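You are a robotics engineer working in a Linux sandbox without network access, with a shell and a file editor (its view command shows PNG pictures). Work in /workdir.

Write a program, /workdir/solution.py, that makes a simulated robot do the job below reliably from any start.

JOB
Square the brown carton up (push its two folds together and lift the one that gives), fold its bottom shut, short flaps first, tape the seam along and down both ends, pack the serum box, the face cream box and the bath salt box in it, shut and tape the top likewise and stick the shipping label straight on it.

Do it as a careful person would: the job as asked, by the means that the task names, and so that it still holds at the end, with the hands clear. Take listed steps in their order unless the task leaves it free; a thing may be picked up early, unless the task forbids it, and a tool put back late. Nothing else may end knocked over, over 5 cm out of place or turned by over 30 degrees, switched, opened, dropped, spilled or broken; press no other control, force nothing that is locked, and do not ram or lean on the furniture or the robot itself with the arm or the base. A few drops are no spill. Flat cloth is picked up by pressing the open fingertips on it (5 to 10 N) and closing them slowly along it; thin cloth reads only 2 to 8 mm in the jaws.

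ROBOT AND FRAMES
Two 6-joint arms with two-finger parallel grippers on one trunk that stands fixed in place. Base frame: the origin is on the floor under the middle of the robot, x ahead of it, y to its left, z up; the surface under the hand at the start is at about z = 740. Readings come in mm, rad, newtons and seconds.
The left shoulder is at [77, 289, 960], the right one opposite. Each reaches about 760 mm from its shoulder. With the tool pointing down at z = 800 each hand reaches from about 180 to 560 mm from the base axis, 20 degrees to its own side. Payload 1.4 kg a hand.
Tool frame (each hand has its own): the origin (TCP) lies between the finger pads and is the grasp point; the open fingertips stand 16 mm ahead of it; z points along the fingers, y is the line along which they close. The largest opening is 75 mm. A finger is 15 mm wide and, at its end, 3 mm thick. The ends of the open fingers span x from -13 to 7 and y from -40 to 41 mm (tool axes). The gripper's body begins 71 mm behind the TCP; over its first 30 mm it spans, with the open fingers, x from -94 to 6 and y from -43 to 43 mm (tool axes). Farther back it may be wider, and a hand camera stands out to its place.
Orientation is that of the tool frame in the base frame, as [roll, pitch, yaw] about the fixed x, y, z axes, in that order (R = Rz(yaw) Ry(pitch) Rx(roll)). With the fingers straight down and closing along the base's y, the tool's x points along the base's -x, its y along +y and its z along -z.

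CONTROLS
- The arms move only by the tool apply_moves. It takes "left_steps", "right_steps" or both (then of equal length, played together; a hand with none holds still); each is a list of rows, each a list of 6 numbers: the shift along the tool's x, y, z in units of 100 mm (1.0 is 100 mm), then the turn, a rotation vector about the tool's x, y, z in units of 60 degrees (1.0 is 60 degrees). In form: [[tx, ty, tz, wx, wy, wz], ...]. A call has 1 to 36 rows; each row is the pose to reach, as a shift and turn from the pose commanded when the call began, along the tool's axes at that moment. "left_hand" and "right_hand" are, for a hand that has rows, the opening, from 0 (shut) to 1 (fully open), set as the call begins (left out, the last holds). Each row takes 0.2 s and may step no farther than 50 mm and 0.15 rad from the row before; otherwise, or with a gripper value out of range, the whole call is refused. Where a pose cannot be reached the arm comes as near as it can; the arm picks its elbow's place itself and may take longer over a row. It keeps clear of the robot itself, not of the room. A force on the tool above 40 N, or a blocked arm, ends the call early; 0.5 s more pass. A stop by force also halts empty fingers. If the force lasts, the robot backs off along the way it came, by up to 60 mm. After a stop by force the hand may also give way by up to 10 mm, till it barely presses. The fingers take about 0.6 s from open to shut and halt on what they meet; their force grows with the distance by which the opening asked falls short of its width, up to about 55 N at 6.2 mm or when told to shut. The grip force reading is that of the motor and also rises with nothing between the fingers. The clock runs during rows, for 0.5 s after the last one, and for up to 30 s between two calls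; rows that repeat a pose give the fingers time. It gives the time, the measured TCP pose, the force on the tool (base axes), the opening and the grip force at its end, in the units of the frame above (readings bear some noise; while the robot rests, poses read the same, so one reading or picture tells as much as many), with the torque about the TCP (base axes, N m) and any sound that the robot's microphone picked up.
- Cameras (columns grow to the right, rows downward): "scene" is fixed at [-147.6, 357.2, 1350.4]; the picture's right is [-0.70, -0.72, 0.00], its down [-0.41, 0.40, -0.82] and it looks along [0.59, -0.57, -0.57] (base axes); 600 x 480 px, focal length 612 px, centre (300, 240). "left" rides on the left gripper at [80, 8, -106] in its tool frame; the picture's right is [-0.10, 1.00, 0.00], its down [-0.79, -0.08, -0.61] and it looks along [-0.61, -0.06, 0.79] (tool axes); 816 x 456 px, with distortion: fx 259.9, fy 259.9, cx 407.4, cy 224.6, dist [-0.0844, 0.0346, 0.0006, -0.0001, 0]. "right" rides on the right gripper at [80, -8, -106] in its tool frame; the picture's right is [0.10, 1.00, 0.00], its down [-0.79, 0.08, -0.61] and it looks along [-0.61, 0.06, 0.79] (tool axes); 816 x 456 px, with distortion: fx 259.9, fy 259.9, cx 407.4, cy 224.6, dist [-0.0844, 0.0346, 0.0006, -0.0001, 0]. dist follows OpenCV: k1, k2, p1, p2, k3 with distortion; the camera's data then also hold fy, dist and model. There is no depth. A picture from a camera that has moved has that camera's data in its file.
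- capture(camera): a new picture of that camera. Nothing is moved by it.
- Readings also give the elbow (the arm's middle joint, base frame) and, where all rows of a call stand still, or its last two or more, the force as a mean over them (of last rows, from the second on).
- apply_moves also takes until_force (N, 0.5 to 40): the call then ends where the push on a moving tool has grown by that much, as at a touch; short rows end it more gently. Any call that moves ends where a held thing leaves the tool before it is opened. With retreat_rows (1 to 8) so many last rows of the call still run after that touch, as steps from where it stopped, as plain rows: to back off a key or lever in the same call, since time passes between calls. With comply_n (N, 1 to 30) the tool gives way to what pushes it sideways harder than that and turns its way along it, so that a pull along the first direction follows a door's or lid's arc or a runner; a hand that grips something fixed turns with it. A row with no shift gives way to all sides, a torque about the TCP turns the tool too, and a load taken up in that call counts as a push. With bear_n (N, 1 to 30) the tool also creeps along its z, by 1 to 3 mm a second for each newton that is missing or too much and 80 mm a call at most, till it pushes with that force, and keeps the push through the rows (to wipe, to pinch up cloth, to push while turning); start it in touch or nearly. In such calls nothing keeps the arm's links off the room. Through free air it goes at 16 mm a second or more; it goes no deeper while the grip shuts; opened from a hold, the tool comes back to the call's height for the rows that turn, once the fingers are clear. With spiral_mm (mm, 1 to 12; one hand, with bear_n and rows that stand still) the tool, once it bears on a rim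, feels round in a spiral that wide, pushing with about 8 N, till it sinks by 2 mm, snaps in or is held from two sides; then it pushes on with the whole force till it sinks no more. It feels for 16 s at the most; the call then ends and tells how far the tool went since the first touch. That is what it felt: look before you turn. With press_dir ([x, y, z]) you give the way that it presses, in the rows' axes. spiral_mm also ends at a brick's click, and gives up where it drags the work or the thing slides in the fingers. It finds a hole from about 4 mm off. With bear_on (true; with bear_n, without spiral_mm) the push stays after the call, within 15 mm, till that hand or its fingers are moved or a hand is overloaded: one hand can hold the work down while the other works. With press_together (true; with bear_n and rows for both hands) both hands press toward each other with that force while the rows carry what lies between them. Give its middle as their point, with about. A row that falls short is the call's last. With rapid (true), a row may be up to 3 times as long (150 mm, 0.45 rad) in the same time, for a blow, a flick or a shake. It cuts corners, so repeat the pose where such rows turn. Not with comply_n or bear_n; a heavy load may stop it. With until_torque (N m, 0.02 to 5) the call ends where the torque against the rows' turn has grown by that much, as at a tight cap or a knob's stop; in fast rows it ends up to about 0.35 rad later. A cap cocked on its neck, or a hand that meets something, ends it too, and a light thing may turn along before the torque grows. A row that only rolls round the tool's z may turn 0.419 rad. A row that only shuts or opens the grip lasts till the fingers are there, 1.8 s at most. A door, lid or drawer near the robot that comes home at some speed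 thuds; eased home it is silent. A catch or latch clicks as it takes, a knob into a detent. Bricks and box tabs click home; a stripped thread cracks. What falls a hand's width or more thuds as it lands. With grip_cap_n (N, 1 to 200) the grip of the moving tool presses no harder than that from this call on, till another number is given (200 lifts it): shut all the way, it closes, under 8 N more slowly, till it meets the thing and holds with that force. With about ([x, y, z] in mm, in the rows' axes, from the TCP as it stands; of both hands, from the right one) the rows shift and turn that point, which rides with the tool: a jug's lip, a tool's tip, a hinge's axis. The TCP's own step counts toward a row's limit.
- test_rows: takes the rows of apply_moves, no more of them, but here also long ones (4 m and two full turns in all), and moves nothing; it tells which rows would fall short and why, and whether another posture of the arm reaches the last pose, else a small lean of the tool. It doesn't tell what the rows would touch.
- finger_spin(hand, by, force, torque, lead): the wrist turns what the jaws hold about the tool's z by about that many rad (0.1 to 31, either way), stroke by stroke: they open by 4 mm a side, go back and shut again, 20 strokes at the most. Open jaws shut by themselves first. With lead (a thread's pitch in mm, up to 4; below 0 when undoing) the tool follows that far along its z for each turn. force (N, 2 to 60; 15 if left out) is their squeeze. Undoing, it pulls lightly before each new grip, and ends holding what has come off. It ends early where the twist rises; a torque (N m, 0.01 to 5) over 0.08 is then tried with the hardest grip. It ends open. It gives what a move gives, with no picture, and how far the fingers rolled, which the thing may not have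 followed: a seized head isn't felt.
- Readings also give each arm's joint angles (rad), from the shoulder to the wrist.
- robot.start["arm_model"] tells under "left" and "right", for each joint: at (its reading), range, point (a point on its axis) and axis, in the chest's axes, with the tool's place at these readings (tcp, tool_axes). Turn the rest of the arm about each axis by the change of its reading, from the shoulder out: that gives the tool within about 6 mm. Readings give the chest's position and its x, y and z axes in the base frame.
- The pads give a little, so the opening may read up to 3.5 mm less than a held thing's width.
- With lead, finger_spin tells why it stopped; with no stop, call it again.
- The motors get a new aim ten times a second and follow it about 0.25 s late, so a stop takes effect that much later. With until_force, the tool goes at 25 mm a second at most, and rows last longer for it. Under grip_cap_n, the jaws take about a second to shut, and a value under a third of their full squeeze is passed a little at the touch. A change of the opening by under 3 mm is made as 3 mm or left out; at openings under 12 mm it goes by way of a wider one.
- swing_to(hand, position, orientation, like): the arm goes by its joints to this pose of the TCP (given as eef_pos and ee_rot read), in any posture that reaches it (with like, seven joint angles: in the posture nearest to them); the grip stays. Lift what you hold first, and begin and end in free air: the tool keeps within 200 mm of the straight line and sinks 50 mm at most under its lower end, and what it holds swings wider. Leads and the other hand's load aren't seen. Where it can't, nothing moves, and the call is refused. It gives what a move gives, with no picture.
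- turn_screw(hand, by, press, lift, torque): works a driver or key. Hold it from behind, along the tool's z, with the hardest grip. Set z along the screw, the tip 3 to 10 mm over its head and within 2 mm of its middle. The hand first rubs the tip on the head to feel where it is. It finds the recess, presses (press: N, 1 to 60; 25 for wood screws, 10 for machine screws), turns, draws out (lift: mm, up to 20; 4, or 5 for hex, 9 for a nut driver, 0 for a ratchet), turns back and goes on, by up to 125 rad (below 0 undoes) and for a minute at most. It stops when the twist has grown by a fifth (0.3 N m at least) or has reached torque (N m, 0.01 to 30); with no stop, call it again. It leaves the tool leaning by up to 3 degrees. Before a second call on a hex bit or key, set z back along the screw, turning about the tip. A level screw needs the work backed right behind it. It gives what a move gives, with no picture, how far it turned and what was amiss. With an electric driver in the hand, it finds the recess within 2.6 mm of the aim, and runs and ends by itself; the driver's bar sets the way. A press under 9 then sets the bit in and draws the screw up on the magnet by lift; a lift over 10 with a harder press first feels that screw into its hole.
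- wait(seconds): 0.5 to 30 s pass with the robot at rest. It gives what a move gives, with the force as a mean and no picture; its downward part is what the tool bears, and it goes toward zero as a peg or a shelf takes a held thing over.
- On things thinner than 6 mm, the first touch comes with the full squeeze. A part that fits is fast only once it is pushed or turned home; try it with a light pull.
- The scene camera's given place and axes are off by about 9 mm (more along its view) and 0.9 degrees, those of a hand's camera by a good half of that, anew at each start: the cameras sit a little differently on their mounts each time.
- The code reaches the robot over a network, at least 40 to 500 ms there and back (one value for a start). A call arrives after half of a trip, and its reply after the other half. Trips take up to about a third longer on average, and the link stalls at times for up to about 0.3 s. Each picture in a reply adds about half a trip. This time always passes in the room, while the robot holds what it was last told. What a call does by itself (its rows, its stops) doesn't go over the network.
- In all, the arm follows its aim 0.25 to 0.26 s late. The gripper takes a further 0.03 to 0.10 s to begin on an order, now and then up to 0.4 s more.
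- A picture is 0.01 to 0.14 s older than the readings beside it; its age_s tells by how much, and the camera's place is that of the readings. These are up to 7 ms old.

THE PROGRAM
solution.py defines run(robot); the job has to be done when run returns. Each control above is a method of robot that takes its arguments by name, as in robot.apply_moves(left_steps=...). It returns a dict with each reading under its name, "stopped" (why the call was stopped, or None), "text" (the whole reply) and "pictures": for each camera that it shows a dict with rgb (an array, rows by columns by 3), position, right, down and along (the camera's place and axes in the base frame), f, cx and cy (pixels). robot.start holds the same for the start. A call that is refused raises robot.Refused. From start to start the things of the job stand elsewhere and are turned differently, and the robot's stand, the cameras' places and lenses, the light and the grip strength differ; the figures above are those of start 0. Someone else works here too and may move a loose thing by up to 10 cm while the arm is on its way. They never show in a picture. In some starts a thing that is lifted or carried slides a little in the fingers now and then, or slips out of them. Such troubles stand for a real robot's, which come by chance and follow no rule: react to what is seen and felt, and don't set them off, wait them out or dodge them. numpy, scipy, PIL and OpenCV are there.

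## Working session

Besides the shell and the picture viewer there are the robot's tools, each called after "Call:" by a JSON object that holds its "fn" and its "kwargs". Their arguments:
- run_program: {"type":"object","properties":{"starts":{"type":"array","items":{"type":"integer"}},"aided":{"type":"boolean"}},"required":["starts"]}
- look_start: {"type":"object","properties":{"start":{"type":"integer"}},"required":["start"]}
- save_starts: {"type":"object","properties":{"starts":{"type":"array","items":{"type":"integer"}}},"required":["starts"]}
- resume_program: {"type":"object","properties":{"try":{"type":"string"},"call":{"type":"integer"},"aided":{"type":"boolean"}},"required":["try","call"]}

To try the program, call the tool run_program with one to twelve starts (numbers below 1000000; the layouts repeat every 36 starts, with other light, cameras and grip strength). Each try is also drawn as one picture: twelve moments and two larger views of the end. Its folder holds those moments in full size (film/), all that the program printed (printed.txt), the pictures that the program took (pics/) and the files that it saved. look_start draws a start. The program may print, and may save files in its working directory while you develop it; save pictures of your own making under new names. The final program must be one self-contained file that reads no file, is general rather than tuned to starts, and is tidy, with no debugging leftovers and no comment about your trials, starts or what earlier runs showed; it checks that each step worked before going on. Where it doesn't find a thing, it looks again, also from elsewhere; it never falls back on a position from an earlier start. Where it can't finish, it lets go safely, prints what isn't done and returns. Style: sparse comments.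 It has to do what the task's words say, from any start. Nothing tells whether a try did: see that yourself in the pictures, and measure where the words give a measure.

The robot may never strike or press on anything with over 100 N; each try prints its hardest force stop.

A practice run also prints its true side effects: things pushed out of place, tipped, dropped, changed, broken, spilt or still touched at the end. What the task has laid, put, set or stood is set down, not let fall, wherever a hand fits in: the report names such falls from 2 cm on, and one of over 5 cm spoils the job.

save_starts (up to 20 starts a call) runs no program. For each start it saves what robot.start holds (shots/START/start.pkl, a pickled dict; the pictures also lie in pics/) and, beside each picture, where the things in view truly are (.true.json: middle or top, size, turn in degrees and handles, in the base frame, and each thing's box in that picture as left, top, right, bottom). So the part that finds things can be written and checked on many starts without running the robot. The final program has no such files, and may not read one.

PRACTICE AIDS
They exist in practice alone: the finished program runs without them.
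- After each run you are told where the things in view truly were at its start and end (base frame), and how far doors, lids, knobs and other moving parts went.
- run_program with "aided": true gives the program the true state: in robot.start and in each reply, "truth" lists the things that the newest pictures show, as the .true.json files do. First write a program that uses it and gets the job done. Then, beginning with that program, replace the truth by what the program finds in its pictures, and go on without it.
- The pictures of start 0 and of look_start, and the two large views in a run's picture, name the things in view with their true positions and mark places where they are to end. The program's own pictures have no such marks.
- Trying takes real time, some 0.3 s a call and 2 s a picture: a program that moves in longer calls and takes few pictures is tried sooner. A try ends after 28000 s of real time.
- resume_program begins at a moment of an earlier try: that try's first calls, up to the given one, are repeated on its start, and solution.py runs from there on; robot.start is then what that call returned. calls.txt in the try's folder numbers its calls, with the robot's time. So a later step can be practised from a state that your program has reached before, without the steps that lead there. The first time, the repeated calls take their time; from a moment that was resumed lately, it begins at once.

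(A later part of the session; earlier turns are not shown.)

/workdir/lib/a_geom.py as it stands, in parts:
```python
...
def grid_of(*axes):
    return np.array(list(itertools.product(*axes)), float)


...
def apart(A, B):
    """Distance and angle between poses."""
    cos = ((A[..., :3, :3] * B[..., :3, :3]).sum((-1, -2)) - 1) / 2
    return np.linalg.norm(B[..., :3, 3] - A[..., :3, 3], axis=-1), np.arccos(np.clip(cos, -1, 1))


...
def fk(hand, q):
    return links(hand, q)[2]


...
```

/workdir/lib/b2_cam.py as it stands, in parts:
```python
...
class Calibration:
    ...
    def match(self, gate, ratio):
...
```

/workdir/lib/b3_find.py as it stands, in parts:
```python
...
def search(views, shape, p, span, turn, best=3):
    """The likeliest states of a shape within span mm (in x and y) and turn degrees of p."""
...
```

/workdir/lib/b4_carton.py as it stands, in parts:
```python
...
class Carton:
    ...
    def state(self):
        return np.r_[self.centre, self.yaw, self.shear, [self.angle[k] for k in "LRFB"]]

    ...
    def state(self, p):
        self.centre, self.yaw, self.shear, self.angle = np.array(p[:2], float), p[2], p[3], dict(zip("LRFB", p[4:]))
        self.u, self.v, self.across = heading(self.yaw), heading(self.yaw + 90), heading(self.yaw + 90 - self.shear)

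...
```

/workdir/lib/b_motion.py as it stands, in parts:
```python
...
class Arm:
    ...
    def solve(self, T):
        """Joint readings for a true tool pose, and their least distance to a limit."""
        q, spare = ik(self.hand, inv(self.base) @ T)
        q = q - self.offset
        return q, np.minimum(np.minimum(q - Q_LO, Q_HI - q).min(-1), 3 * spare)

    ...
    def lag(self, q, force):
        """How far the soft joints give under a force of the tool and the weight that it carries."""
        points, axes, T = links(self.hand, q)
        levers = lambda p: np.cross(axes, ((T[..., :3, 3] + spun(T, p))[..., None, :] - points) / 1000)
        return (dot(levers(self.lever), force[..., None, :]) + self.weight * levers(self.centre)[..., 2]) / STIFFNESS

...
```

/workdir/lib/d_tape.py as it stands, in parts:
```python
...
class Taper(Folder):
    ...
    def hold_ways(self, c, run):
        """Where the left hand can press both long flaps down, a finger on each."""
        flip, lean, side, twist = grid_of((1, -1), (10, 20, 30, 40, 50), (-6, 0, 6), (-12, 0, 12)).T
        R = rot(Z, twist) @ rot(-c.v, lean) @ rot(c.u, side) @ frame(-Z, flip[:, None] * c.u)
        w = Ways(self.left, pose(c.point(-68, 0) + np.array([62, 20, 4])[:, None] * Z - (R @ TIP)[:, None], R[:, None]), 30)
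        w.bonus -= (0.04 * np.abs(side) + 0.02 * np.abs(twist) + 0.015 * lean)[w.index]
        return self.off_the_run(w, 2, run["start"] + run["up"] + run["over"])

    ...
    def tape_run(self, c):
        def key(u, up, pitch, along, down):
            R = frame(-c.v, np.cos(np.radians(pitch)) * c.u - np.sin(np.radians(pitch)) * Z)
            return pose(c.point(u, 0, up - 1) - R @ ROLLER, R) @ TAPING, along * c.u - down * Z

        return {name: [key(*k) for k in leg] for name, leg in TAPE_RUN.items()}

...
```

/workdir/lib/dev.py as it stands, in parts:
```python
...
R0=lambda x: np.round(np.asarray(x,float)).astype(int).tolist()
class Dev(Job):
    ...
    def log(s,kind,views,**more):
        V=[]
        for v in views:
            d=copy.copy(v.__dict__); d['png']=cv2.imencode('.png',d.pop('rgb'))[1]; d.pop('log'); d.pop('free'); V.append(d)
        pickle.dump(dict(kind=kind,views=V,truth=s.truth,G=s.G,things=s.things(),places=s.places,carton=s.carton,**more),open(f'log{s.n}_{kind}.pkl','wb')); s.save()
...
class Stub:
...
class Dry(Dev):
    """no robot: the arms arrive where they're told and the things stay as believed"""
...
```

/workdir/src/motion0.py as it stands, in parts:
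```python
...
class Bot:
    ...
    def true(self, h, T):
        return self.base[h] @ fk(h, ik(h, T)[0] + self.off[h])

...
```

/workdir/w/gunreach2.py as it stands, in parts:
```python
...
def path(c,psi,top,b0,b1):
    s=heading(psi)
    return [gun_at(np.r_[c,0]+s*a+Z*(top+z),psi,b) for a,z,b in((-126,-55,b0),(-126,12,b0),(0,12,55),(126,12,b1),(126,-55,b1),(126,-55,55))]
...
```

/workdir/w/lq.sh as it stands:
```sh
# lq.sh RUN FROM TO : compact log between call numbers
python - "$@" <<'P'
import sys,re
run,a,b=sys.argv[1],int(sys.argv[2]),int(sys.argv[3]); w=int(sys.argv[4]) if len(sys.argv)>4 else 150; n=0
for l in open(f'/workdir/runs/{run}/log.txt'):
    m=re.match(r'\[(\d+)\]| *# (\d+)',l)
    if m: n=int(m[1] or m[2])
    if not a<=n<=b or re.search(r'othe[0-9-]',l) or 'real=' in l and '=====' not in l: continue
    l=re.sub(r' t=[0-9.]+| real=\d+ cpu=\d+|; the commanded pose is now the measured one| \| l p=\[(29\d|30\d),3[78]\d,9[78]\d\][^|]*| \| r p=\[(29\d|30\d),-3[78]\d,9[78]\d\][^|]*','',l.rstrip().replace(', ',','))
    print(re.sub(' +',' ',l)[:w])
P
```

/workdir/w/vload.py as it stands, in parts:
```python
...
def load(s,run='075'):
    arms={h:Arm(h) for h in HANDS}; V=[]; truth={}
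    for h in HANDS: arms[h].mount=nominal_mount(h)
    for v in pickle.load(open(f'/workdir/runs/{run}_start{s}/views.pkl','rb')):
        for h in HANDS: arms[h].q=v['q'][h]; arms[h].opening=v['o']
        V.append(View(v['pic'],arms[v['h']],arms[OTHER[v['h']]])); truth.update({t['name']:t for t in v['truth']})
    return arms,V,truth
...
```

```bash
cd /workdir; cat > w/t_block.py <<'E'
import sys,glob; sys.path.insert(0,'/workdir/lib')
from dev import *
import b_motion; b_motion.trace=lambda *a:None
for d in sorted(glob.glob('/workdir/runs/089_*')):
    L=open(d+'/log.txt').read().split('\n')
    for i,l in enumerate(L):
        m=re.match(r'\[(\d+)\] t=\S+ halfway',l)
        if not m: continue
        n=int(m[1]); S=sorted(int(re.search(r'state(\d+)',f)[1]) for f in glob.glob(d+'/state*.pkl')); k=max(s for s in S if s<n)
        j=Dry(Stub()); j.__dict__.update(pickle.load(open(f'{d}/state{k}.pkl','rb')))
        c=j.carton; w=j.hold_ways(c,j.tape_run(c)); T=w.T[0,2]; a=j.left; q=a.solve(T)[0]; lag=a.lag(q,-13*Z); C=fk('left',q+lag); A=fk('left',q)
        g=grid_of((1, -1), (10, 20, 30, 40, 50), (-6, 0, 6), (-12, 0, 12))[w.index[0]]
        print(d[-7:],n,'BLOCK' if 'blocked' in L[i+1] else L[i+1].split('|')[1][-40:],g,np.round(lag,2).tolist(),R0(C[:3,3]-A[:3,3]),round(float(apart(A,C)[1]),2))
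E
python w/t_block.py; grep -B2 -A1 -h "hand on something" runs/089_start{17,32,4}/log.txt | grep -v RETRY | cut -c1-150 | grep -v "^--" | grep "#"
```

```text
start11 304 5,931] e=[-4,2,-3]/1 W=[0,0,-13] o=25.8  [-1. 40.  0.  0.] [0.0, 0.09, 0.06, 0.17, -0.01, 0.0] [-35, 47, -86] 0.32
start11 337 932] e=[-15,5,-2]/3 W=[3,-2,-15] o=26.8  [-1. 40.  0.  0.] [0.0, 0.09, 0.06, 0.16, -0.02, 0.0] [-35, 46, -85] 0.32
start11 367 932] e=[-15,9,-2]/3 W=[3,-2,-15] o=26.8  [-1. 40.  0.  0.] [0.0, 0.09, 0.06, 0.16, -0.01, 0.0] [-36, 46, -85] 0.32
start11 589 81] e=[-14,-6,20]/4 W=[4,-2,-19] o=28.0  [-1. 30.  0.  0.] [0.0, 0.09, 0.06, 0.12, -0.01, 0.0] [-33, 44, -72] 0.26
start11 619 ,857] e=[-2,4,-2]/1 W=[0,-1,-13] o=26.5  [-1. 40.  0.  0.] [0.0, 0.09, 0.06, 0.17, -0.01, 0.0] [-41, 55, -83] 0.32
start11 651 57] e=[-14,10,-3]/4 W=[3,-3,-16] o=26.8  [-1. 40.  0.  0.] [0.0, 0.09, 0.06, 0.17, -0.01, 0.0] [-40, 55, -83] 0.32
start11 683 856] e=[-13,9,-3]/4 W=[3,-3,-16] o=27.2  [-1. 40.  0.  0.] [0.0, 0.09, 0.06, 0.17, -0.01, 0.0] [-41, 55, -83] 0.32
start14 319 0,929] e=[-6,3,-5]/1 W=[0,0,-13] o=25.2  [-1. 40.  0.  0.] [0.0, 0.09, 0.06, 0.18, 0.0, -0.0] [-36, 48, -89] 0.33
start14 351 929] e=[-14,6,-5]/3 W=[2,-1,-14] o=27.0  [-1. 40.  0.  0.] [0.0, 0.09, 0.06, 0.17, -0.0, -0.0] [-36, 47, -89] 0.33
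start14 375 32] e=[-16,10,-3]/4 W=[2,-2,-15] o=26.9  [-1. 30.  0.  0.] [0.0, 0.08, 0.06, 0.13, 0.0, -0.0] [-29, 38, -65] 0.27
start17 177 BLOCK [-1. 50.  0.  0.] [0.0, 0.09, 0.07, 0.2, -0.0, -0.0] [-41, 54, -96] 0.36
start17 201 BLOCK [-1. 50.  0.  0.] [0.0, 0.09, 0.07, 0.2, -0.0, -0.0] [-41, 54, -95] 0.36
start17 225 6,930] e=[-4,1,-4]/1 W=[0,0,-13] o=25.7  [-1. 40.  0.  0.] [0.0, 0.09, 0.06, 0.16, 0.0, -0.0] [-34, 45, -81] 0.31
start32 202 BLOCK [-1. 50.  0.  0.] [0.0, 0.09, 0.06, 0.19, -0.01, -0.0] [-40, 54, -91] 0.35
start32 226 BLOCK [-1. 50.  0.  0.] [0.0, 0.09, 0.06, 0.19, -0.01, -0.0] [-39, 54, -91] 0.34
start32 248 1,936] e=[-5,-1,2]/1 W=[1,0,-14] o=26.4  [-1. 40.  0.  0.] [0.0, 0.09, 0.06, 0.14, -0.01, -0.0] [-32, 44, -78] 0.29
start32 282 8,935] e=[-8,7,1]/2 W=[2,-2,-15] o=26.1  [-1. 40.  0.  0.] [0.0, 0.09, 0.06, 0.14, -0.01, -0.0] [-32, 44, -77] 0.29
_start4 222 BLOCK [-1. 50.  0.  0.] [0.0, 0.09, 0.07, 0.2, -0.01, -0.0] [-37, 57, -100] 0.36
_start6 199 7,931] e=[-1,2,-3]/1 W=[0,0,-13] o=25.2  [-1. 40.  0.  0.] [0.0, 0.09, 0.06, 0.16, -0.0, -0.0] [-32, 47, -83] 0.31
_start6 413 7,857] e=[2,2,-3]/1 W=[-1,0,-12] o=25.2  [-1. 40.  0.  0.] [0.0, 0.09, 0.06, 0.16, -0.0, -0.0] [-37, 56, -82] 0.31
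_start9 189 ,931] e=[-5,4,-3]/1 W=[1,-1,-13] o=26.1  [-1. 40.  0.  0.] [0.0, 0.09, 0.06, 0.18, -0.01, -0.0] [-35, 48, -88] 0.33
   # 178 stopped in row 3 (left hand): the arm was blocked (hand on something outside); the commanded pose is now the measured one
   # 183 stopped in row 5 (right hand): the arm was blocked (forearm on something outside); the commanded pose is now the measured one the right forea
   # 202 stopped in row 3 (left hand): the arm was blocked (hand on something outside); the commanded pose is now the measured one
   # 207 stopped in row 5 (right hand): the arm was blocked (forearm on something outside); the commanded pose is now the measured one the right forea
   # 203 stopped in row 3 (left hand): the arm was blocked (hand on something outside); the commanded pose is now the measured one
   # 208 stopped in row 5 (right hand): the arm was blocked; the commanded pose is now the measured one the right forearm leant on something, up to 11
   # 227 stopped in row 3 (left hand): the arm was blocked (hand on something outside); the commanded pose is now the measured one
   # 232  the right forearm leant on something, up to 18 N
   # 257 stopped in row 6 (left hand): the arm was blocked (hand on something outside); the commanded pose is now the measured one
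   # 263  heard: snap
   # 223 stopped in row 3 (left hand): the arm was blocked (hand on something outside); the commanded pose is now the measured one
```

```bash
cd /workdir; ls runs/089_start32/film runs/089_start32/pics | head -20; cat w/mont.py | head -20; python - <<'E'
from PIL import Image
ims=[Image.open(f'/workdir/shots/{k}/pics/000_scene.png') if __import__('os').path.exists(f'/workdir/shots/{k}/pics/000_scene.png') else None for k in (32,17)]
print(ims)
E
ls shots/32 shots/32/pics
```

```text
runs/089_start32/film:
00_0s.png
01_26s.png
02_75s.png
03_91s.png
04_119s.png
05_159s.png
06_213s.png
07_276s.png
08_348s.png
09_411s.png
10_518s.png
11_641s.png

runs/089_start32/pics:
000_left.json
000_left.png
000_right.json
000_right.png
000_scene.json
import sys, numpy as np, cv2
def mont(files, cols, out, scale=1.0, labels=None):
    ims=[cv2.imread(f) if isinstance(f,str) else f for f in files]
    ims=[cv2.resize(i,None,fx=scale,fy=scale,interpolation=cv2.INTER_AREA if scale<1 else cv2.INTER_CUBIC) for i in ims]
    h=max(i.shape[0] for i in ims); w=max(i.shape[1] for i in ims)
    rows=(len(ims)+cols-1)//cols
    M=np.zeros((rows*h,cols*w,3),np.uint8)
    for k,i in enumerate(ims):
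        r,c=divmod(k,cols); M[r*h:r*h+i.shape[0],c*w:c*w+i.shape[1]]=i
        if labels: cv2.putText(M,str(labels[k]),(c*w+4,r*h+18),0,0.6,(0,255,0),2)
    cv2.imwrite(out,M)
if __name__=='__main__':
    out=sys.argv[1]; cols=int(sys.argv[2]); sc=float(sys.argv[3]); fs=sys.argv[4:]
    mont(fs,cols,out,sc,[f.split('/')[-1].split('.')[0] for f in fs])
[<PIL.PngImagePlugin.PngImageFile image mode=RGB size=600x480 at 0x7F75CCC3D6A0>, <PIL.PngImagePlugin.PngImageFile image mode=RGB size=600x480 at 0x7F75CCDEDF90>]
shots/32:
pics
start.pkl

shots/32/pics:
000_left.json
000_left.png
000_left.true.json
000_right.json
000_right.png
000_right.true.json
000_scene.json
000_scene.png
000_scene.true.json
```

View /workdir/runs/089_start32/film.png

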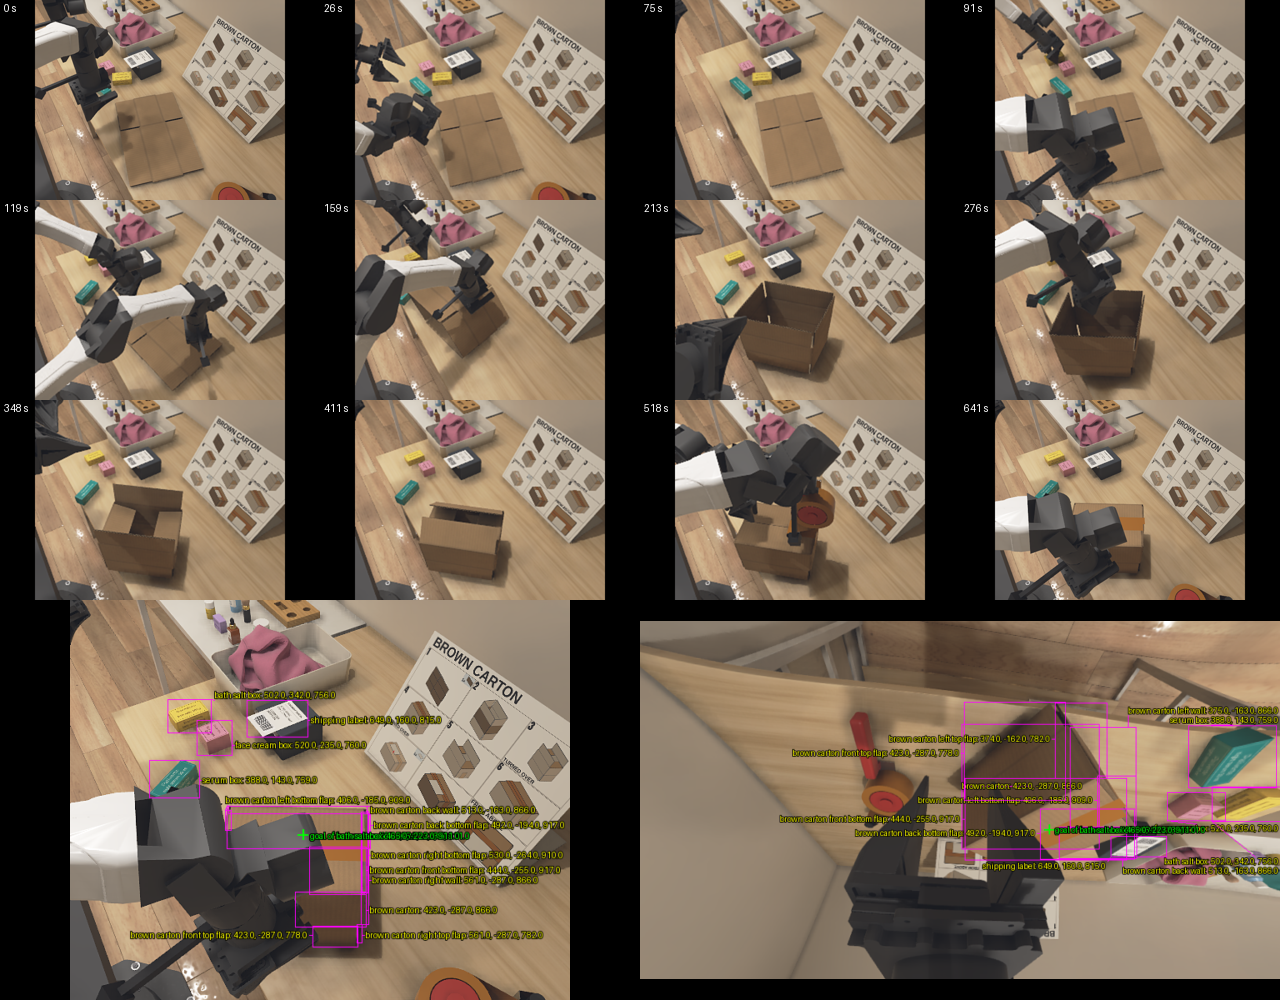

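```bash
cd /workdir; bash w/lq.sh 089_start32 297 330; bash w/lq.sh 089_start17 172 215 | grep -E "#|halfway|gun|RETRY"; bash w/lq.sh 089_start30 28 150 | grep -vE "^ pair|^ way" | cut -c1-130
```

```text
[303] spot gun 50 [444,-607,29] err [6,-3,0] [0.68,39.0,0.49]
[306] track Sealed [464,-233,-35,0,90,90,90,90] err [5,-2,0,-2,-6,-5,0,0] 0.58 168 1
[306] TAPE [0.71,0.5,0.0]
taping its bottom failed: it did not work in several tries
[306] ===== letting go
[308] ===== setting the box down
[308] ===== laying the tape gun down
[308] ===== putting the tape gun back
 way right r:reac1.9,trun8.0,room10.0
[310] spot gun 50 [446,-604,29] err [7,0,1] [0.69,39.0,0.71]
[312] gun gripped| r p=[385,-657,761] e=[1,1,-1]/0 W=[0,0,0] o=21.8
[319] spot gun 50 [528,-532,-2] err [11,-2,0] [0.73,47.0,0.84]
[319] ===== clearing the hands
not done: taping its bottom,turning it upright,packing the boxes,folding its top shut,taping its top,sticking the label on
[173] gun gripped| r p=[311,-720,761] e=[0,1,-1]/0 W=[0,0,0] o=21.8
 way left l:reac4.2,trun6.2,arm9.4,gun3.7,room7.1
 way left l:reac1.2,trun8.0,slop1.4,arm1.8,gun1.0,room4.9
[177] halfway | l p=[406,-166,946] e=[-1,-1,-2]/1 W=[0,0,-7] o=74.9 | r p=[312,-719,840] e=[2,2,-2]/1 W=[-1,0,0] o=21.8
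 # 178 stopped in row 3 (left hand): the arm was blocked (hand on something outside)
 RETRY stopped in row 3 (left hand): the arm was blocked (hand on something outside)
 # 183 stopped in row 5 (right hand): the arm was blocked (forearm on something outside) the right forearm leant on something,up to 42 N
 # 184 the right forearm leant on something,up to 6 N
 # 185 the right forearm leant on something,up to 7 N
[195] spot gun 50 [355,-683,21] err [2,-3,1] [0.68,34.0,0.39]
[197] gun gripped| r p=[309,-718,761] e=[-1,1,-1]/0 W=[0,0,0] o=21.8
 way left l:reac4.2,trun6.3,arm9.3,gun3.7,room7.1
 way left l:reac1.1,trun8.0,slop1.4,arm1.7,gun0.9,room4.9
[201] halfway | l p=[405,-161,946] e=[-4,2,-2]/1 W=[0,-1,-7] o=74.9 | r p=[311,-717,840] e=[2,2,-2]/1 W=[-1,0,0] o=21.8
 # 202 stopped in row 3 (left hand): the arm was blocked (hand on something outside)
 RETRY stopped in row 3 (left hand): the arm was blocked (hand on something outside)
 # 207 stopped in row 5 (right hand): the arm was blocked (forearm on something outside) the right forearm leant on something,up to 45 N
 # 208 the right forearm leant on something,up to 6 N
 # 209 the right forearm leant on something,up to 6 N
 # 210 the right forearm leant on something,up to 10 N
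[28] ===== squaring the carton up
 parking [330.0,-558.8,20.0] 2.0
[30] spot gun 50 [511,-477,20] err [2,-1,0] [0.7,41.0,0.79]
[32] gun gripped| r p=[464,-511,758] e=[-1,0,-4]/0 W=[0,0,2] o=21.8
[39] spot gun 50 [329,-555,20] err [4,-2,0] [0.73,40.0,0.78]
 stand [460.0,-205.0,-47.0] [104.3,85.4,67.9,52.0,42.7]
 flat [399.3,-3.8,-91.3] [447.0,-82.0,-74.0] 1.1
 lying [460.0,-210.0,-65.0] 1.2
 restow bath salt box left [425.0,210.0,0.0]
[41] spot bath salt box 50 [416,187,-28] err [-2,0,0] [0.9,18.0,0.96]
[43] grip | l p=[416,187,768] e=[0,0,-1]/0 W=[0,0,1] o=49.6
[47] down | l p=[422,212,768] e=[-3,2,-1]/1 W=[1,0,-2] o=49.6
[52] spot flat carton 50 [403,-8,-91] err [3,-5,0] [0.58,79.0,0.3]
[54] dragged | l p=[389,1,765] e=[-12,15,-3]/4 W=[1,-2,-7] o=0.0 | r p=[492,-285,768] e=[-17,12,1]/4 W=[2,-2,-8] o=0.0
[58] spot flat carton 130 [430,-69,-75] err [1,-3,0] [0.71,136.0,0.36]
[61] spot flat carton 50 [435,-67,-75] err [6,-2,0] [0.64,77.0,0.14]
[64] touch | l p=[398,62,756] e=[-3,14,1]/3 W=[2,-10,-10] o=0.0 | r p=[490,-309,757] e=[-5,13,-2]/3 W=[-1,2,0] o=0.0
[66] shove 30 23 | l p=[397,63,755] e=[-1,1,-1]/0 W=[2,-7,-5] o=0.0 | r p=[482,-273,851] e=[-2,5,0]/1 W=[-1,6,-2] o=0.0
[68] astride | l p=[397,64,755] e=[-1,2,-1]/0 W=[0,-3,-4] o=0.0 | r p=[483,-273,815] e=[1,0,-1]/0 W=[0,0,0] o=75.1
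[69] 99 | l p=[397,65,755] e=[-1,3,-1]/1 W=[1,-3,-4] o=0.0 | r p=[441,-120,900] e=[1,-3,3]/0 W=[0,3,-9] o=75.1
[72] 136 | l p=[365,186,905] e=[0,-1,-1]/0 W=[0,1,1] o=0.0 | r p=[422,-59,857] e=[-2,-4,3]/1 W=[1,1,-9] o=75.1
[77] track Lying [428,-61,-75,-1,2,1,0,-2] err [2,-1,0,0,2,1,0,-2] 0.52 163 1
[79] confirm [-4,-3,0] 0.58 49 true [-2,1,0]
[81] gripped| r p=[330,-70,932] e=[5,3,14]/5 W=[-1,-1,-3] o=3.0
[82] stands| r p=[498,-148,1023] e=[0,1,49]/5 W=[10,-4,-13] o=4.8
[87] track Lying [328,43,-90,-1,2,1,0,-2] err [-122,268,-21,-6,1,1,0,8] 0.17 95 5
 TRUTH USED
 # 88 stopped in row 21 (right hand): the force on the tool passed its limit at 46 N (the readings are from after the stop) heard:
 RETRY stopped in row 21 (right hand): the force on the tool passed its limit at 46 N (the readings are from after the stop)
 TRUE lying False
[94] track Lying [428,-259,-95,4,2,0,-2,-10] err None 0.14 155 5
 TRUE lying False
[97] track Lying [584,-84,-25,36,-1,0,-3,4] err None 0.14 301 5
 # 98 stopped in row 22 (right hand): the arm was blocked the right forearm leant on something,up to 12 N
 AGAIN stopped in row 22 (right hand): the arm was blocked
 TRUE lying False
[105] track Lying [513,-143,-100,-1,2,-1,2,-2] err None 0.19 141 5
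 TRUE lying False
[108] track Lying [441,-356,-103,3,0,0,1,-15] err None 0.27 286 5
 # 109 the right forearm leant on something,up to 20 N
 # 110 the right forearm leant on something,up to 8 N
[112] track Lying [323,-93,-8,5,10,0,1,-19] err [88,365,-84,22,11,2,-14,-11] 0.13 269 5
 TRUTH USED
 RETRY the hand cannot get there
[116] track Lying [333,-534,85,-1,0,1,0,-1] err [96,-53,0,15,1,3,-15,5] 0.32 145 6
 TRUTH USED
 RETRY the hand cannot get there
[121] track Lying [343,-495,85,-15,-1,0,15,0] err [106,-13,0,0,0,2,0,6] 0.43 168 6
 TRUTH USED
squaring the carton up failed: it did not work in several tries
[121] ===== letting go
[123] ===== setting the box down
[123] ===== laying the tape gun down
[123] ===== putting the tape gun back
[125] spot gun 50 [351,-523,15] err [102,194,8] [0.0,0.0,0.04]
[127] spot gun 130 [269,-670,-85] err None [0.0,0.0,0.2]
[129] spot gun 200 [245,-727,11] err None [0.09,3.0,0.6]
[131] spot gun 400 [251,-724,7] err None [0.69,47.0,1.26]
 MOVED the gun has moved
 # 132 stopped in row 11 (right hand): the arm was blocked the right forearm leant on something,up to 71 N
 RETRY stopped in row 11 (right hand): the arm was blocked
[137] spot gun 50 [254,-725,7] err [5,-7,0] [0.65,52.0,1.18]
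 # 138 stopped in row 4 (right hand): the arm was blocked the right forearm leant on something,up to 10 N
 RETRY stopped in row 4 (right hand): the arm was blocked
[142] spot gun 50 [255,-723,7] err [6,-5,0] [0.67,50.0,1.15]
 # 143 stopped in row 5 (right hand): the arm was blocked (forearm on something outside) the right forearm leant on something,up t
 # 144 the right forearm leant on something,up to 5 N hardest press of base,trunk or arm so far: 39 N
 # 145 the right forearm leant on something,up to 5 N hardest press of base,trunk or arm so far: 39 N
 RETRY stopped in row 5 (right hand): the arm was blocked (forearm on something outside)
 # 146 hardest press of base,trunk or arm so far: 39 N
[147] spot gun 50 [256,-723,7] err [6,-6,0] [0.65,46.0,1.0]
putting the tape gun back failed: it did not work in several tries
[147] ===== clearing the hands
 # 148 hardest press of base,trunk or arm so far: 39 N
not done: squaring the carton up,folding its bottom shut,taping its bottom,turning it upright,packing the boxes,folding its top sh
```

```bash
cd /workdir; ls runs/089_start32/pics/*right.png | head -60 | tr '\n' ' ' | sed 's/runs.089_start32.pics.//g'; python - <<'E'
import glob,json
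for f in sorted(glob.glob('/workdir/runs/089_start32/pics/*right.json')):
    d=json.load(open(f)); 
    if d['position'][1]<-480: print(f[-14:],[round(x) for x in d['position']],[round(x,2) for x in d['along']])
E
```

```text
000_right.png 003_right.png 007_right.png 010_right.png 014_right.png 019_right.png 022_right.png 026_right.png 029_right.png 032_right.png 036_right.png 047_right.png 076_right.png 083_right.png 087_right.png 106_right.png 109_right.png 118_right.png 121_right.png 130_right.png 134_right.png 140_right.png 142_right.png 151_right.png 156_right.png 163_right.png 165_right.png 174_right.png 179_right.png 184_right.png 188_right.png 200_right.png 213_right.png 227_right.png 229_right.png 253_right.png 255_right.png 276_right.png 279_right.png 308_right.png 311_right.png 319_right.png 344_right.png 347_right.png 351_right.png 360_right.png 036_right.json [362, -556, 916] [0.83, 0.04, -0.55]
047_right.json [284, -727, 910] [0.68, 0.45, -0.59]
229_right.json [372, -652, 958] [-0.12, -0.2, -0.97]
255_right.json [362, -656, 960] [-0.12, -0.2, -0.97]
279_right.json [367, -652, 960] [-0.12, -0.21, -0.97]
308_right.json [486, -489, 1168] [0.24, 0.11, -0.96]
311_right.json [371, -654, 957] [-0.11, -0.21, -0.97]
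344_right.json [382, -646, 958] [-0.11, -0.19, -0.98]
347_right.json [486, -484, 1170] [0.24, 0.11, -0.96]
351_right.json [285, -728, 910] [0.68, 0.43, -0.59]
360_right.json [333, -552, 911] [0.82, 0.04, -0.58]
```

```bash
cd /workdir; P=runs/089_start32/pics; python w/mont.py w/a.png 2 0.9 $P/229_right.png $P/308_right.png $P/000_right.png $P/010_right.png
```

```text
(no output)
```

View /workdir/w/a.png

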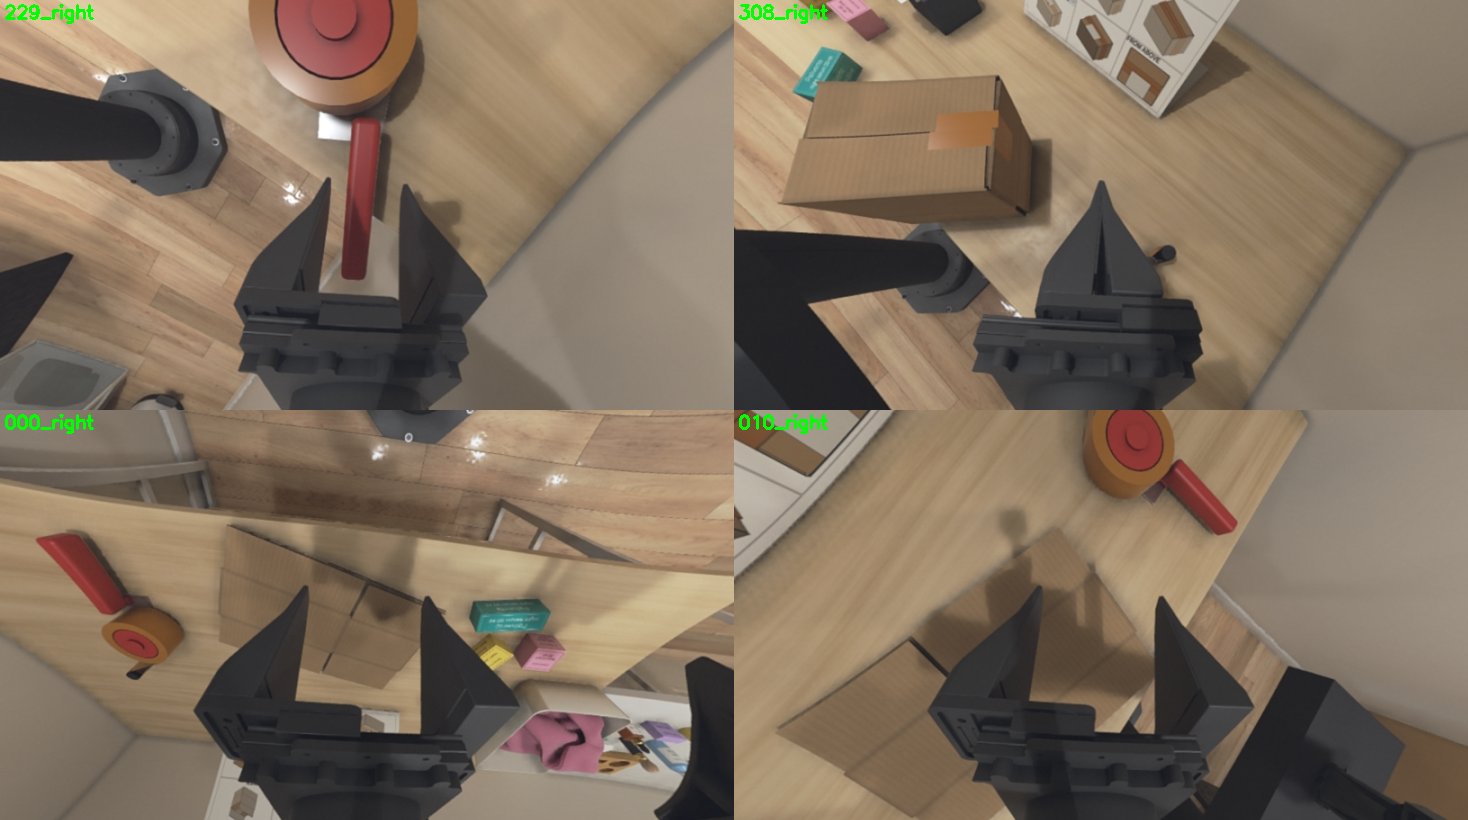

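```bash
cd /workdir; cat lib/b3_find.py; python - <<'E'
import pickle,glob,json
o=[]
for k in range(36):
    T={}
    for f in glob.glob(f'/workdir/shots/{k}/pics/*.true.json'):
        d=json.load(open(f)); d=d if isinstance(d,list) else d.get('things',d)
        for t in d: T[t['name']]=t
    g=lambda n: [round(x) for x in T[n]['centre'][:2]]+[round(T[n]['yaw'])] if n in T else None
    o.append(f"{k}:{g('washing basket')[:2] if g('washing basket') else None}{g('red tape gun')}".replace(' ',''))
print(' '.join(o))
E
```

```text
from b2_cam import *


# ---------------------------------------------------------------- finding things

TINTS = dict(teal=(-0.72, 0.2), pink=(0.16, 0.33), yellow=(-0.04, -0.47), white=(-0.15, 0.22), red=(0.69, 0.2))


def placed(p, z=TABLE):
    p = np.asarray(p, float)
    return pose(p[..., :3] * [1, 1, 0] + z * Z, rot(Z, p[..., 2]))


def loop(points):
    return np.stack([points, np.roll(points, 1, 0)], 1)


def rectangle(x0, x1, y0, y1, z):
    return loop(np.array([[x0, y0, z], [x1, y0, z], [x1, y1, z], [x0, y1, z]], float))


def circle(x, y, z, radius):
    return loop([x, y, z] + radius / 0.987 * heading(np.arange(0, 360, 22.5)))


def block(x0, x1, y0, y1, z0, z1):
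    """The edges and the solid of a cuboid."""
    top, foot = rectangle(x0, x1, y0, y1, z1), rectangle(x0, x1, y0, y1, z0)
    low, high = np.array([x0, y0, z0]), np.array([x1, y1, z1])
    return np.r_[top, np.stack([top[:, 0], foot[:, 0]], 1), foot], box((low + high) / 2, np.eye(3), (high - low) / 2 - 0.5)


def patch(tint, weight, xs, ys, z):
    return [(tint, weight / len(xs) / len(ys), x, y, z) for x in xs for y in ys]


def carried(T, edges, solids):
    return put(T, edges), [(T @ S, half) for S, half in solids]


class Shape:
    """A rigid thing on the table: its edges, its solids and its coloured patches. Its state is (x, y, yaw)."""

    spread = np.array([30.0, 30, 20])

    def __init__(self, edges, solids=(), patches=(), period=360, look=None):
        self.edges, self.solids, self.patches, self.period, self.look = np.array(edges, float), solids, patches, period, look

    def model(self, p):
        return carried(placed(p), self.edges, self.solids)


def pieces(edges, counts=None):
    """Edges cut into pieces: their middles, their half vectors, and how many each edge gave."""
    way = edges[:, 1] - edges[:, 0]
    counts = np.ceil(np.linalg.norm(way, axis=1) / 22).astype(int) if counts is None else counts
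    edge = np.repeat(np.arange(len(edges)), counts)
    at = (np.arange(len(edge)) - (np.cumsum(counts) - counts)[edge] + 0.5) / counts[edge]
    return edges[edge, 0] + at[:, None] * way[edge], (way / counts[:, None] / 2)[edge], counts


def fit(views, model, p, spread, solids=(), reaches=(12, 8, 5, 3.5), faint=0.0):
    """Moves a model's edges onto those in the pictures that are more than faint. Gives its state, the share that was found, and their number."""
    start = p = np.array(p, float)
    counts = pieces(model(p)[0])[2]
    for reach in reaches:
        edges, own = model(p)
        P, D, _ = pieces(edges, counts)
        moved = np.array([pieces(model(p + 0.01 * e)[0], counts)[0] for e in np.diag(spread)])
        rows = []
        for v in views:
            seen = v.shows(P, solids, own)
            if seen.any():
                at, normal, worth = v.edges_near(P[seen], D[seen], reach)
                mm = np.linalg.norm(P[seen] - v.eye, axis=1) / v.K[0, 0]
                miss = dot(v.project(P[seen]) - at, normal) * mm
                slope = (dot(v.project(moved[:, seen]) - at, normal) * mm - miss) / 0.01
                rows.append(np.c_[miss, np.maximum(worth - faint, 0), np.hypot(0.7 * mm, 1.0), slope.T])
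        if not rows:
            return start, 0.0, 0
        rows = np.concatenate(rows)
        (miss, worth, noise), J, step = rows[:, :3].T, rows[:, 3:], np.zeros(len(p))
        for _ in range(5):
            weight = worth / noise ** 2 / (1 + ((miss + J @ step) / (0.3 * reach)) ** 2) ** 2
            step = -np.linalg.solve(J.T * weight @ J + np.eye(len(p)), J.T @ (weight * miss) + (p - start) / spread)
        p = p + step * spread
    found = np.minimum(worth / 0.4, 1) * np.exp(-0.5 * ((miss + J @ step) / noise) ** 2)
    return p, found.mean(), len(found)


def top_view(views, xs, ys, z, tints=()):
    """Means over the views, on a level plane: each tint's likelihood, and the edges as (cos, sin) of twice their angle."""
    total, count = 0.0, 0.0
    for v in views:
        colour, valid = v.from_above(xs, ys, z)
        gx, gy = np.gradient(colour, axis=(0, 1))
        strength = np.sqrt(dot(gx, gx) + dot(gy, gy))
        layers = [k / (strength + 1e-3) / (strength + 0.04) for k in (dot(gx, gx) - dot(gy, gy), 2 * dot(gx, gy))]
        for tint in tints:
            off = np.maximum(colour[..., 2] + 0.8, 0) / 2 if tint == "dark" else np.linalg.norm(colour[..., :2] - np.float32(TINTS[tint]), axis=-1)
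            layers.append(np.exp(-0.5 * (off / 0.13) ** 2))
        total, count = total + np.array(layers) * valid, count + valid
    return [cv2.GaussianBlur(k.astype(np.float32), (0, 0), 1.5) for k in total / (count + 0.3)]


def search(views, shape, p, span, turn, best=3):
    """The likeliest states of a shape within span mm (in x and y) and turn degrees of p."""
    edges, solids = shape.model(p)
    P, D, _ = pieces(put(inv(placed(p)), edges))
    level = np.abs(unit(D)[:, 2]) < 0.1
    if isinstance(shape, Shape):
        level &= P[:, 2] > P[:, 2].max() - 12
    else:
        level &= np.any([v.shows(put(placed(p), P), solids) for v in views], 0)
    P, normal = P[level], np.arctan2(D[level, 0], -D[level, 1])
    tints = sorted({t[0] for t in shape.patches})
    spots = np.r_[P, np.reshape([t[2:] for t in shape.patches], (-1, 3))]
    heights = spots[:, 2].max() - 10 * np.round((spots[:, 2].max() - spots[:, 2]) / 10 - 0.25)
    res, size = 2.5, np.linalg.norm(spots[:, :2], axis=1).max(initial=0)
    border, (nx, ny) = int(size / res) + 2, (np.broadcast_to(span, 2) / res).astype(int)
    xs, ys = (p[i] + res * np.arange(-n - border, n + border + 1) for i, n in enumerate((nx, ny)))
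    maps = {z: top_view(views, xs, ys, TABLE + z, tints) for z in set(heights)}
    turn = min(turn, shape.period / 2)
    yaws = p[2] + np.linspace(-turn, turn, 2 * int(np.radians(turn) * size / 7) + 3)
    score = np.zeros((len(yaws), 2 * nx + 1, 2 * ny + 1), np.float16)
    for k, yaw in enumerate(yaws):
        cells = np.round(spots @ rot(Z, yaw).T / res).astype(int) + border
        terms = [[(0, np.cos(a) / len(P)), (1, np.sin(a) / len(P))] for a in 2 * (normal + np.radians(yaw))]
        terms += [[(2 + tints.index(t[0]), t[1])] for t in shape.patches]
        score[k] = sum(np.float32(weight) * maps[z][layer][i:i + 2 * nx + 1, j:j + 2 * ny + 1]
                       for (i, j, _), z, term in zip(cells, heights, terms) for layer, weight in term)
    found = []
    for _ in range(best):
        k, i, j = np.unravel_index(score.argmax(), score.shape)
        found.append((np.r_[xs[i + border], ys[j + border], yaws[k], p[3:]], float(score[k, i, j])))
        score[np.abs(wrap(yaws - yaws[k], shape.period)) < 12, max(i - 5, 0):i + 6, max(j - 5, 0):j + 7] = -1
    return found


SIZES = {"serum box": np.array([110.0, 38, 38]), "bath salt box": np.array([85.0, 50, 32]), "face cream box": np.array([56.0, 56, 41])}


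def box_shape(name, tint):
    a, b, h = SIZES[name] * [0.5, 0.5, 1]
    edges, solid = block(-a, a, -b, b, 0, h)
    patches = patch(tint, 1, np.linspace(6 - a, a - 6, 6), np.linspace(6 - b, b - 6, 4), h)
    patches += patch(tint, -0.5, [-a - 22, a + 22], [-b, 0, b], h) + patch(tint, -0.5, [-a, 0, a], [-b - 22, b + 22], h)
    return Shape(edges, [solid], patches, 90 if a == b else 180, "tint")


def flat_shape():
    edges = [[[260, -50, 12], [260, 50, 12]], [[-110, -50, 5], [-110, 50, 5]]]
    for s in (-1, 1):
        edges += [[[44, 126 * s, 12], [256, 126 * s, 12]], [[-106, 122 * s, 5], [36, 122 * s, 11]], [[43, 55 * s, 12], [43, 124 * s, 12]],
                  [[37, 55 * s, 11], [37, 120 * s, 11]], [[257, 55 * s, 12], [257, 124 * s, 12]], [[-107, 55 * s, 5], [-107, 120 * s, 5]]]
    return Shape(edges)


def gun_shape():
    edges, solid = block(-152, -32.5, -28.5, -6, 12.5, 45.5)
    patches = patch("red", 0.6, [18, 37, 56], [-11, 8, 27], 52) + patch("red", 0.6, range(-145, -35, 15), [-25, -9], 29)
    return Shape(np.r_[circle(37.3, 7.8, 52, 37), circle(37.3, 7.8, 52, 54), edges], [solid],
                 patches + patch("red", -0.5, range(-145, -35, 15), [-45, 11], 29), 360, "tint")


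def label_shape(z=75, dark=0.3):
    """Its x points from the free end into the dark feeder."""
    patches = patch("white", 1 - dark, range(-50, 51, 20), [-33, -11, 11, 33], z) + patch("dark", dark, range(-15, 16, 15), [-48, 48], z)
    return Shape(rectangle(-57, 57, -38, 38, z), [], patches, 180, "plain")


SHAPES = {"flat carton": flat_shape(), "gun": gun_shape(), "label": label_shape(), "serum box": box_shape("serum box", "teal"),
          "bath salt box": box_shape("bath salt box", "yellow"), "face cream box": box_shape("face cream box", "pink")}

SURVEY = np.radians([[-18, 8, 90, 77, 88, -18], [48, -7, 147, 45, 145, -54], [15, 44, 69, 69, 125, -108], [19, 2, 125, 33, 59, -100],
                     [-53, 3, 141, 49, 27, 103], [5, 43, 74, 64, 55, 109], [27, -7, 155, -26, 88, 99], [3, 14, 80, 64, 91, 3],
                     [28, 17, 79, 73, 96, 28]])
OUTLINES = {"flat carton": ([75, 0, 6], [185, 126, 6]), "gun": ([0, 0, 28], [155, 65, 28]), "label": ([14, 0, 38], [74, 60, 38]),
            **{name: (size * Z / 2, size / 2) for name, size in SIZES.items()}}


def outline(name, p):
    middle, half = OUTLINES[name]
    return placed(p) @ pose(middle), np.array(half, float)


def find(views, name, near, span, turn, solids=()):
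    """A thing's state, and how well the pictures bear it out."""
    shape = SHAPES[name]
    plain = [v.filtered(shape.look) for v in views]
    p, score = search(views if shape.look == "tint" else plain, shape, np.array(near, float), span, turn, 1)[0]
    p, share, count = max((fit(plain, shape.model, p + d * Z, shape.spread, solids, (10, 7, 5, 3.5)) for d in (0, -4, 4)), key=lambda f: f[1])
    if name == "label":
        p[2] = wrap(p[2], 180)
    return p, share, count, score


def balance(views):
    """Takes each camera's colour of the table."""
    xs, ys = np.arange(300, 700, 10.0), np.arange(-500, 200, 10.0)
    for arm in {v.arm for v in views}:
        seen = [colour[valid] for colour, valid in (v.from_above(xs, ys, TABLE) for v in views if v.arm is arm)]
        red, blue, green = np.median([np.median(c, 0) for c in seen if len(c) > 100], 0)
        arm.wood = arm.wood + np.float32([red + green, green, blue + green])


def levelling(views, places):
    """The move of the whole calibration that puts the things on a level table at its height."""
    tilt = lambda x: pose([450, -150, TABLE + x[0]], rot(X, x[1]) @ rot(Y, x[2])) @ pose([-450, 150, -TABLE])

    def model(x):
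        edges, solids = zip(*(SHAPES[name].model(p) for name, p in zip(places, x[3:].reshape(-1, 3))))
        return carried(tilt(x), np.concatenate(edges), itertools.chain(*solids))

    x = fit(views, model, np.r_[0, 0, 0, np.ravel(list(places.values()))], np.r_[8, 0.6, 0.6, [10] * 3 * len(places)], (), (10, 7, 5, 3.5, 3.5))[0]
    return inv(tilt(x))


def front_edge(views):
    """The x of the table's edge toward the robot."""
    xs, ys = np.arange(120, 380, 2.0), np.arange(-600, 300, 2.0)
    across = top_view(views, xs, ys, TABLE)[0]
    slopes = np.linspace(-0.06, 0.06, 25)
    score = np.array([pick_pixels(across, np.stack(np.broadcast_arrays(np.arange(len(ys)), np.arange(len(xs))[:, None] + k * ys / 2), -1)).mean(1) for k in slopes])
    return xs[score.max(0).argmax()]


def clutter(views, cloud, known, edge):
    """Boxes round whatever else stands on the table."""
    res = 5.0
    xs, ys = np.arange(edge + 20, 1000, res), np.arange(-750, 600, res)
    tiles = [v.from_above(xs, ys, TABLE + 10, [(T, half * [1.1, 1.1, 2.2]) for T, half in known]) for v in views]
    odd = sum(valid * (np.linalg.norm(c[..., :2], axis=-1) > 0.13) for c, valid in tiles) / (sum(valid for _, valid in tiles) + 1) > 0.55
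    cells = np.stack(np.broadcast_arrays(xs[:, None], ys[None], TABLE + 5, 25.0), -1)[..., None, :]
    odd = cv2.morphologyEx((odd & (clearance(cells, known) > 0)).astype(np.uint8), cv2.MORPH_OPEN, np.ones((3, 3)))
    count, labels = cv2.connectedComponents(cv2.morphologyEx(odd, cv2.MORPH_CLOSE, np.ones((5, 5))))
    boxes = []
    for k in range(1, count):
        if (labels == k).sum() * res ** 2 > 9000:
            (x, y), size, yaw = cv2.minAreaRect(cells[labels == k][:, 0, :2].astype(np.float32))
            T, half = box([x, y, TABLE], rot(Z, yaw), np.r_[np.array(size) / 2 + 5, 400])
            heights = cloud[box_gap(np.c_[cloud, 0 * cloud[:, 0]], T, half) < 0, 2] - TABLE
            half[2] = max(90, 1.3 * np.percentile(heights, 90) if len(heights) > 20 else 0)
            boxes.append((T, half))
    return boxes
0:NoneNone 1:None[493,-529,16] 2:NoneNone 3:NoneNone 4:NoneNone 5:None[426,-466,-7] 6:None[435,-605,-14] 7:NoneNone 8:NoneNone 9:NoneNone 10:None[482,-570,8] 11:NoneNone 12:NoneNone 13:NoneNone 14:None[496,-655,19] 15:NoneNone 16:NoneNone 17:NoneNone 18:NoneNone 19:None[435,-466,4] 20:NoneNone 21:NoneNone 22:NoneNone 23:NoneNone 24:NoneNone 25:NoneNone 26:NoneNone 27:NoneNone 28:NoneNone 29:None[375,-595,2] 30:NoneNone 31:NoneNone 32:NoneNone 33:NoneNone 34:NoneNone 35:NoneNone
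```

```bash
cd /workdir; cat w/lload.py; sed -n 1,95p lib/b2_cam.py
```

```text
import sys; sys.path.insert(0,'/workdir/lib'); sys.path.insert(0,'/workdir/w')
from dev import *
import glob,re
from vload import draw,crop
from mont import mont
np.set_printoptions(precision=1,suppress=True,linewidth=200)
def lload(f):
    D=pickle.load(open(f,'rb')); V=[]
    for d in D['views']:
        v=View.__new__(View); v.__dict__.update(d); v.rgb=cv2.imdecode(d['png'],1)
        v.log=(2048*cv2.GaussianBlur(np.log(v.rgb+np.float32(8)),(0,0),0.8)).astype(np.int16); v.place(v.T); V.append(v)
    D['views']=V; D['tag']=re.sub(r'.*runs/(\d+)_start(\d+)/log(\d+).*',r'\1_\2@\3',f); return D
def logs(kind,pat='*'):
    return sorted(glob.glob(f'/workdir/runs/{pat}/log*_{kind}.pkl'),key=lambda f:[int(x) for x in re.findall(r'\d+',f)])
from b_motion import *


# ---------------------------------------------------------------- the hand cameras

def nudge(x):
    return pose(x[:3], Rotation.from_rotvec(x[3:6]).as_matrix())


def pick_pixels(image, uv):
    flat = uv.reshape(len(uv), -1, 2).astype(np.float32)
    return cv2.remap(image, flat, None, cv2.INTER_LINEAR).reshape(uv.shape[:-1] + image.shape[2:])


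class View:
    """A hand camera's picture, with the arms as they stood."""

    def __init__(self, picture, arm, other, opening=None):
        self.rgb, self.arm, self.q, self.opening = picture["rgb"], arm, arm.q, arm.opening if opening is None else opening
        self.log = (2048 * cv2.GaussianBlur(np.log(self.rgb + np.float32(8)), (0, 0), 0.8)).astype(np.int16)
        self.K = np.array([[picture["f"], 0, picture["cx"]], [0, picture.get("fy", picture["f"]), picture["cy"]], [0, 0, 1.0]])
        self.dist = np.array(picture.get("dist", np.zeros(5)), float)
        self.blockers, self.outlines = other.balls(other.q) if other else [], False
        self.place(arm.at @ arm.mount)

    def place(self, T):
        """Sets the camera's pose and masks both hands."""
        self.T, self.eye = T, T[:3, 3]
        mask = np.zeros(self.rgb.shape[:2], np.uint8)
        outer = hand_balls(self.opening)[:22, :3]
        B = np.r_[outer, np.clip(outer, [-99, -self.opening / 2, -99], [99, self.opening / 2, 99])]
        for part in (B[0::2], B[1::2], grid_of((-92, 8), (-42, 42), (-64, -105))):
            cv2.fillConvexPoly(mask, cv2.convexHull(self.pixels(put(inv(self.arm.mount), part)).astype(np.int32)), 1)
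        for *centre, radius in self.blockers:
            ray = put(inv(T), centre)
            if ray[2] > max(radius + 15, 0.4 * np.linalg.norm(ray)):
                rim = ray + (radius + 10) * heading(np.arange(0, 360, 45)) @ frame(ray, Y + 0.01).T
                cv2.fillConvexPoly(mask, self.pixels(rim).astype(np.int32), 1)
        mask[[0, -1]] = mask[:, [0, -1]] = 1
        self.free = 1 - cv2.dilate(mask, np.ones((9, 9)))

    def pixels(self, local):
        n = np.clip(local[..., :2] / np.maximum(local[..., 2:], 1e-3), -3, 3)
        r2 = dot(n, n)[..., None]
        k1, k2, p1, p2, _ = self.dist
        n = n * (1 + k1 * r2 + k2 * r2 * r2 + 2 * (n @ [p2, p1])[..., None]) + r2 * [p2, p1]
        return n * self.K.diagonal()[:2] + self.K[:2, 2]

    def project(self, P):
        return self.pixels((P - self.eye) @ self.T[:3, :3])

    def local_rays(self, uv):
        n = cv2.undistortPointsIter(np.asarray(uv, float).reshape(-1, 1, 2), self.K, self.dist, None, None, (3, 20, 1e-6))
        return unit(np.c_[n.reshape(-1, 2), np.ones(len(n))])

    def filtered(self, kind):
        """The view without dark print ("plain"), or with colour alone ("tint"), which shows only outlines."""
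        view = copy.copy(self)
        if kind == "plain":
            view.log = cv2.morphologyEx(self.log, cv2.MORPH_CLOSE, cv2.getStructuringElement(cv2.MORPH_ELLIPSE, (9, 9)))
        if kind == "tint":
            view.log, view.outlines = cv2.transform(self.log, 1.5 * np.eye(3) - 0.5), True
        return view

    def colours(self, uv):
        return pick_pixels(self.log, uv) / np.float32(2048)

    def shows(self, P, solids=(), own=()):
        """Which points lie in the picture and behind neither a hand nor a solid."""
        seen = (pick_pixels(self.free, self.project(P)) > 0) & ((P - self.eye) @ self.T[:3, 2] > 20)
        for i, (T, half) in enumerate([*own, *solids]):
            eye, way = put(inv(T), self.eye), (P - self.eye) @ T[:3, :3] + 1e-9
            ends = np.sort([(-half - eye) / way, (half - eye) / way], 0)
            first, last = ends[0].max(-1), ends[1].min(-1)
            behind = (first > 1 - 6 / np.linalg.norm(way, axis=-1)) & (i >= len(own) or not self.outlines)
            seen &= (first > last) | (last < 0) | behind
        return seen

    def edges_near(self, P, D, reach):
        """For pieces P +- D of a model's edges: the likeliest edge pixel within reach mm, its normal and strength."""
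        uv, along = self.project(P), (self.project(P + D) - self.project(P - D)) / 2
        normal = unit(along[:, ::-1] * [-1, 1] + 1e-9)
        across = np.maximum(reach * self.K[0, 0] / np.linalg.norm(P - self.eye, axis=1), 2.5)[:, None] * np.linspace(-1, 1, 25)
        grid = uv[:, None, None] + across[..., None, None] * normal[:, None, None] + np.linspace(-0.8, 0.8, 5)[:, None] * along[:, None, None]
        step = np.linalg.norm((self.colours(grid + normal[:, None, None]) - self.colours(grid - normal[:, None, None])).mean(2), axis=-1)
        before, here, after = step[:, :-2], step[:, 1:-1], step[:, 2:]
        worth = (here >= before) * (here > after) * here / (here + 0.12)
        k, rows = np.argmax(worth * np.exp(-0.7 * np.linspace(-1, 1, 23) ** 2), 1), np.arange(len(P))
        peak = np.clip(0.5 * (before - after) / np.minimum(before + after - 2 * here, -1e-6), -1, 1)[rows, k]
        return uv + ((k - 11 + peak) * across[:, 13])[:, None] * normal, normal, worth[rows, k]

    def from_above(self, xs, ys, z, solids=()):
        """The picture on a level plane, as (red, blue, brightness) against the table's colour, and where it is valid."""
        P = np.stack(np.broadcast_arrays(xs[:, None], ys[None], z), -1).astype(np.float32)
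        steep = self.eye[2] - z > 0.4 * np.linalg.norm(P - self.eye, axis=-1)
```

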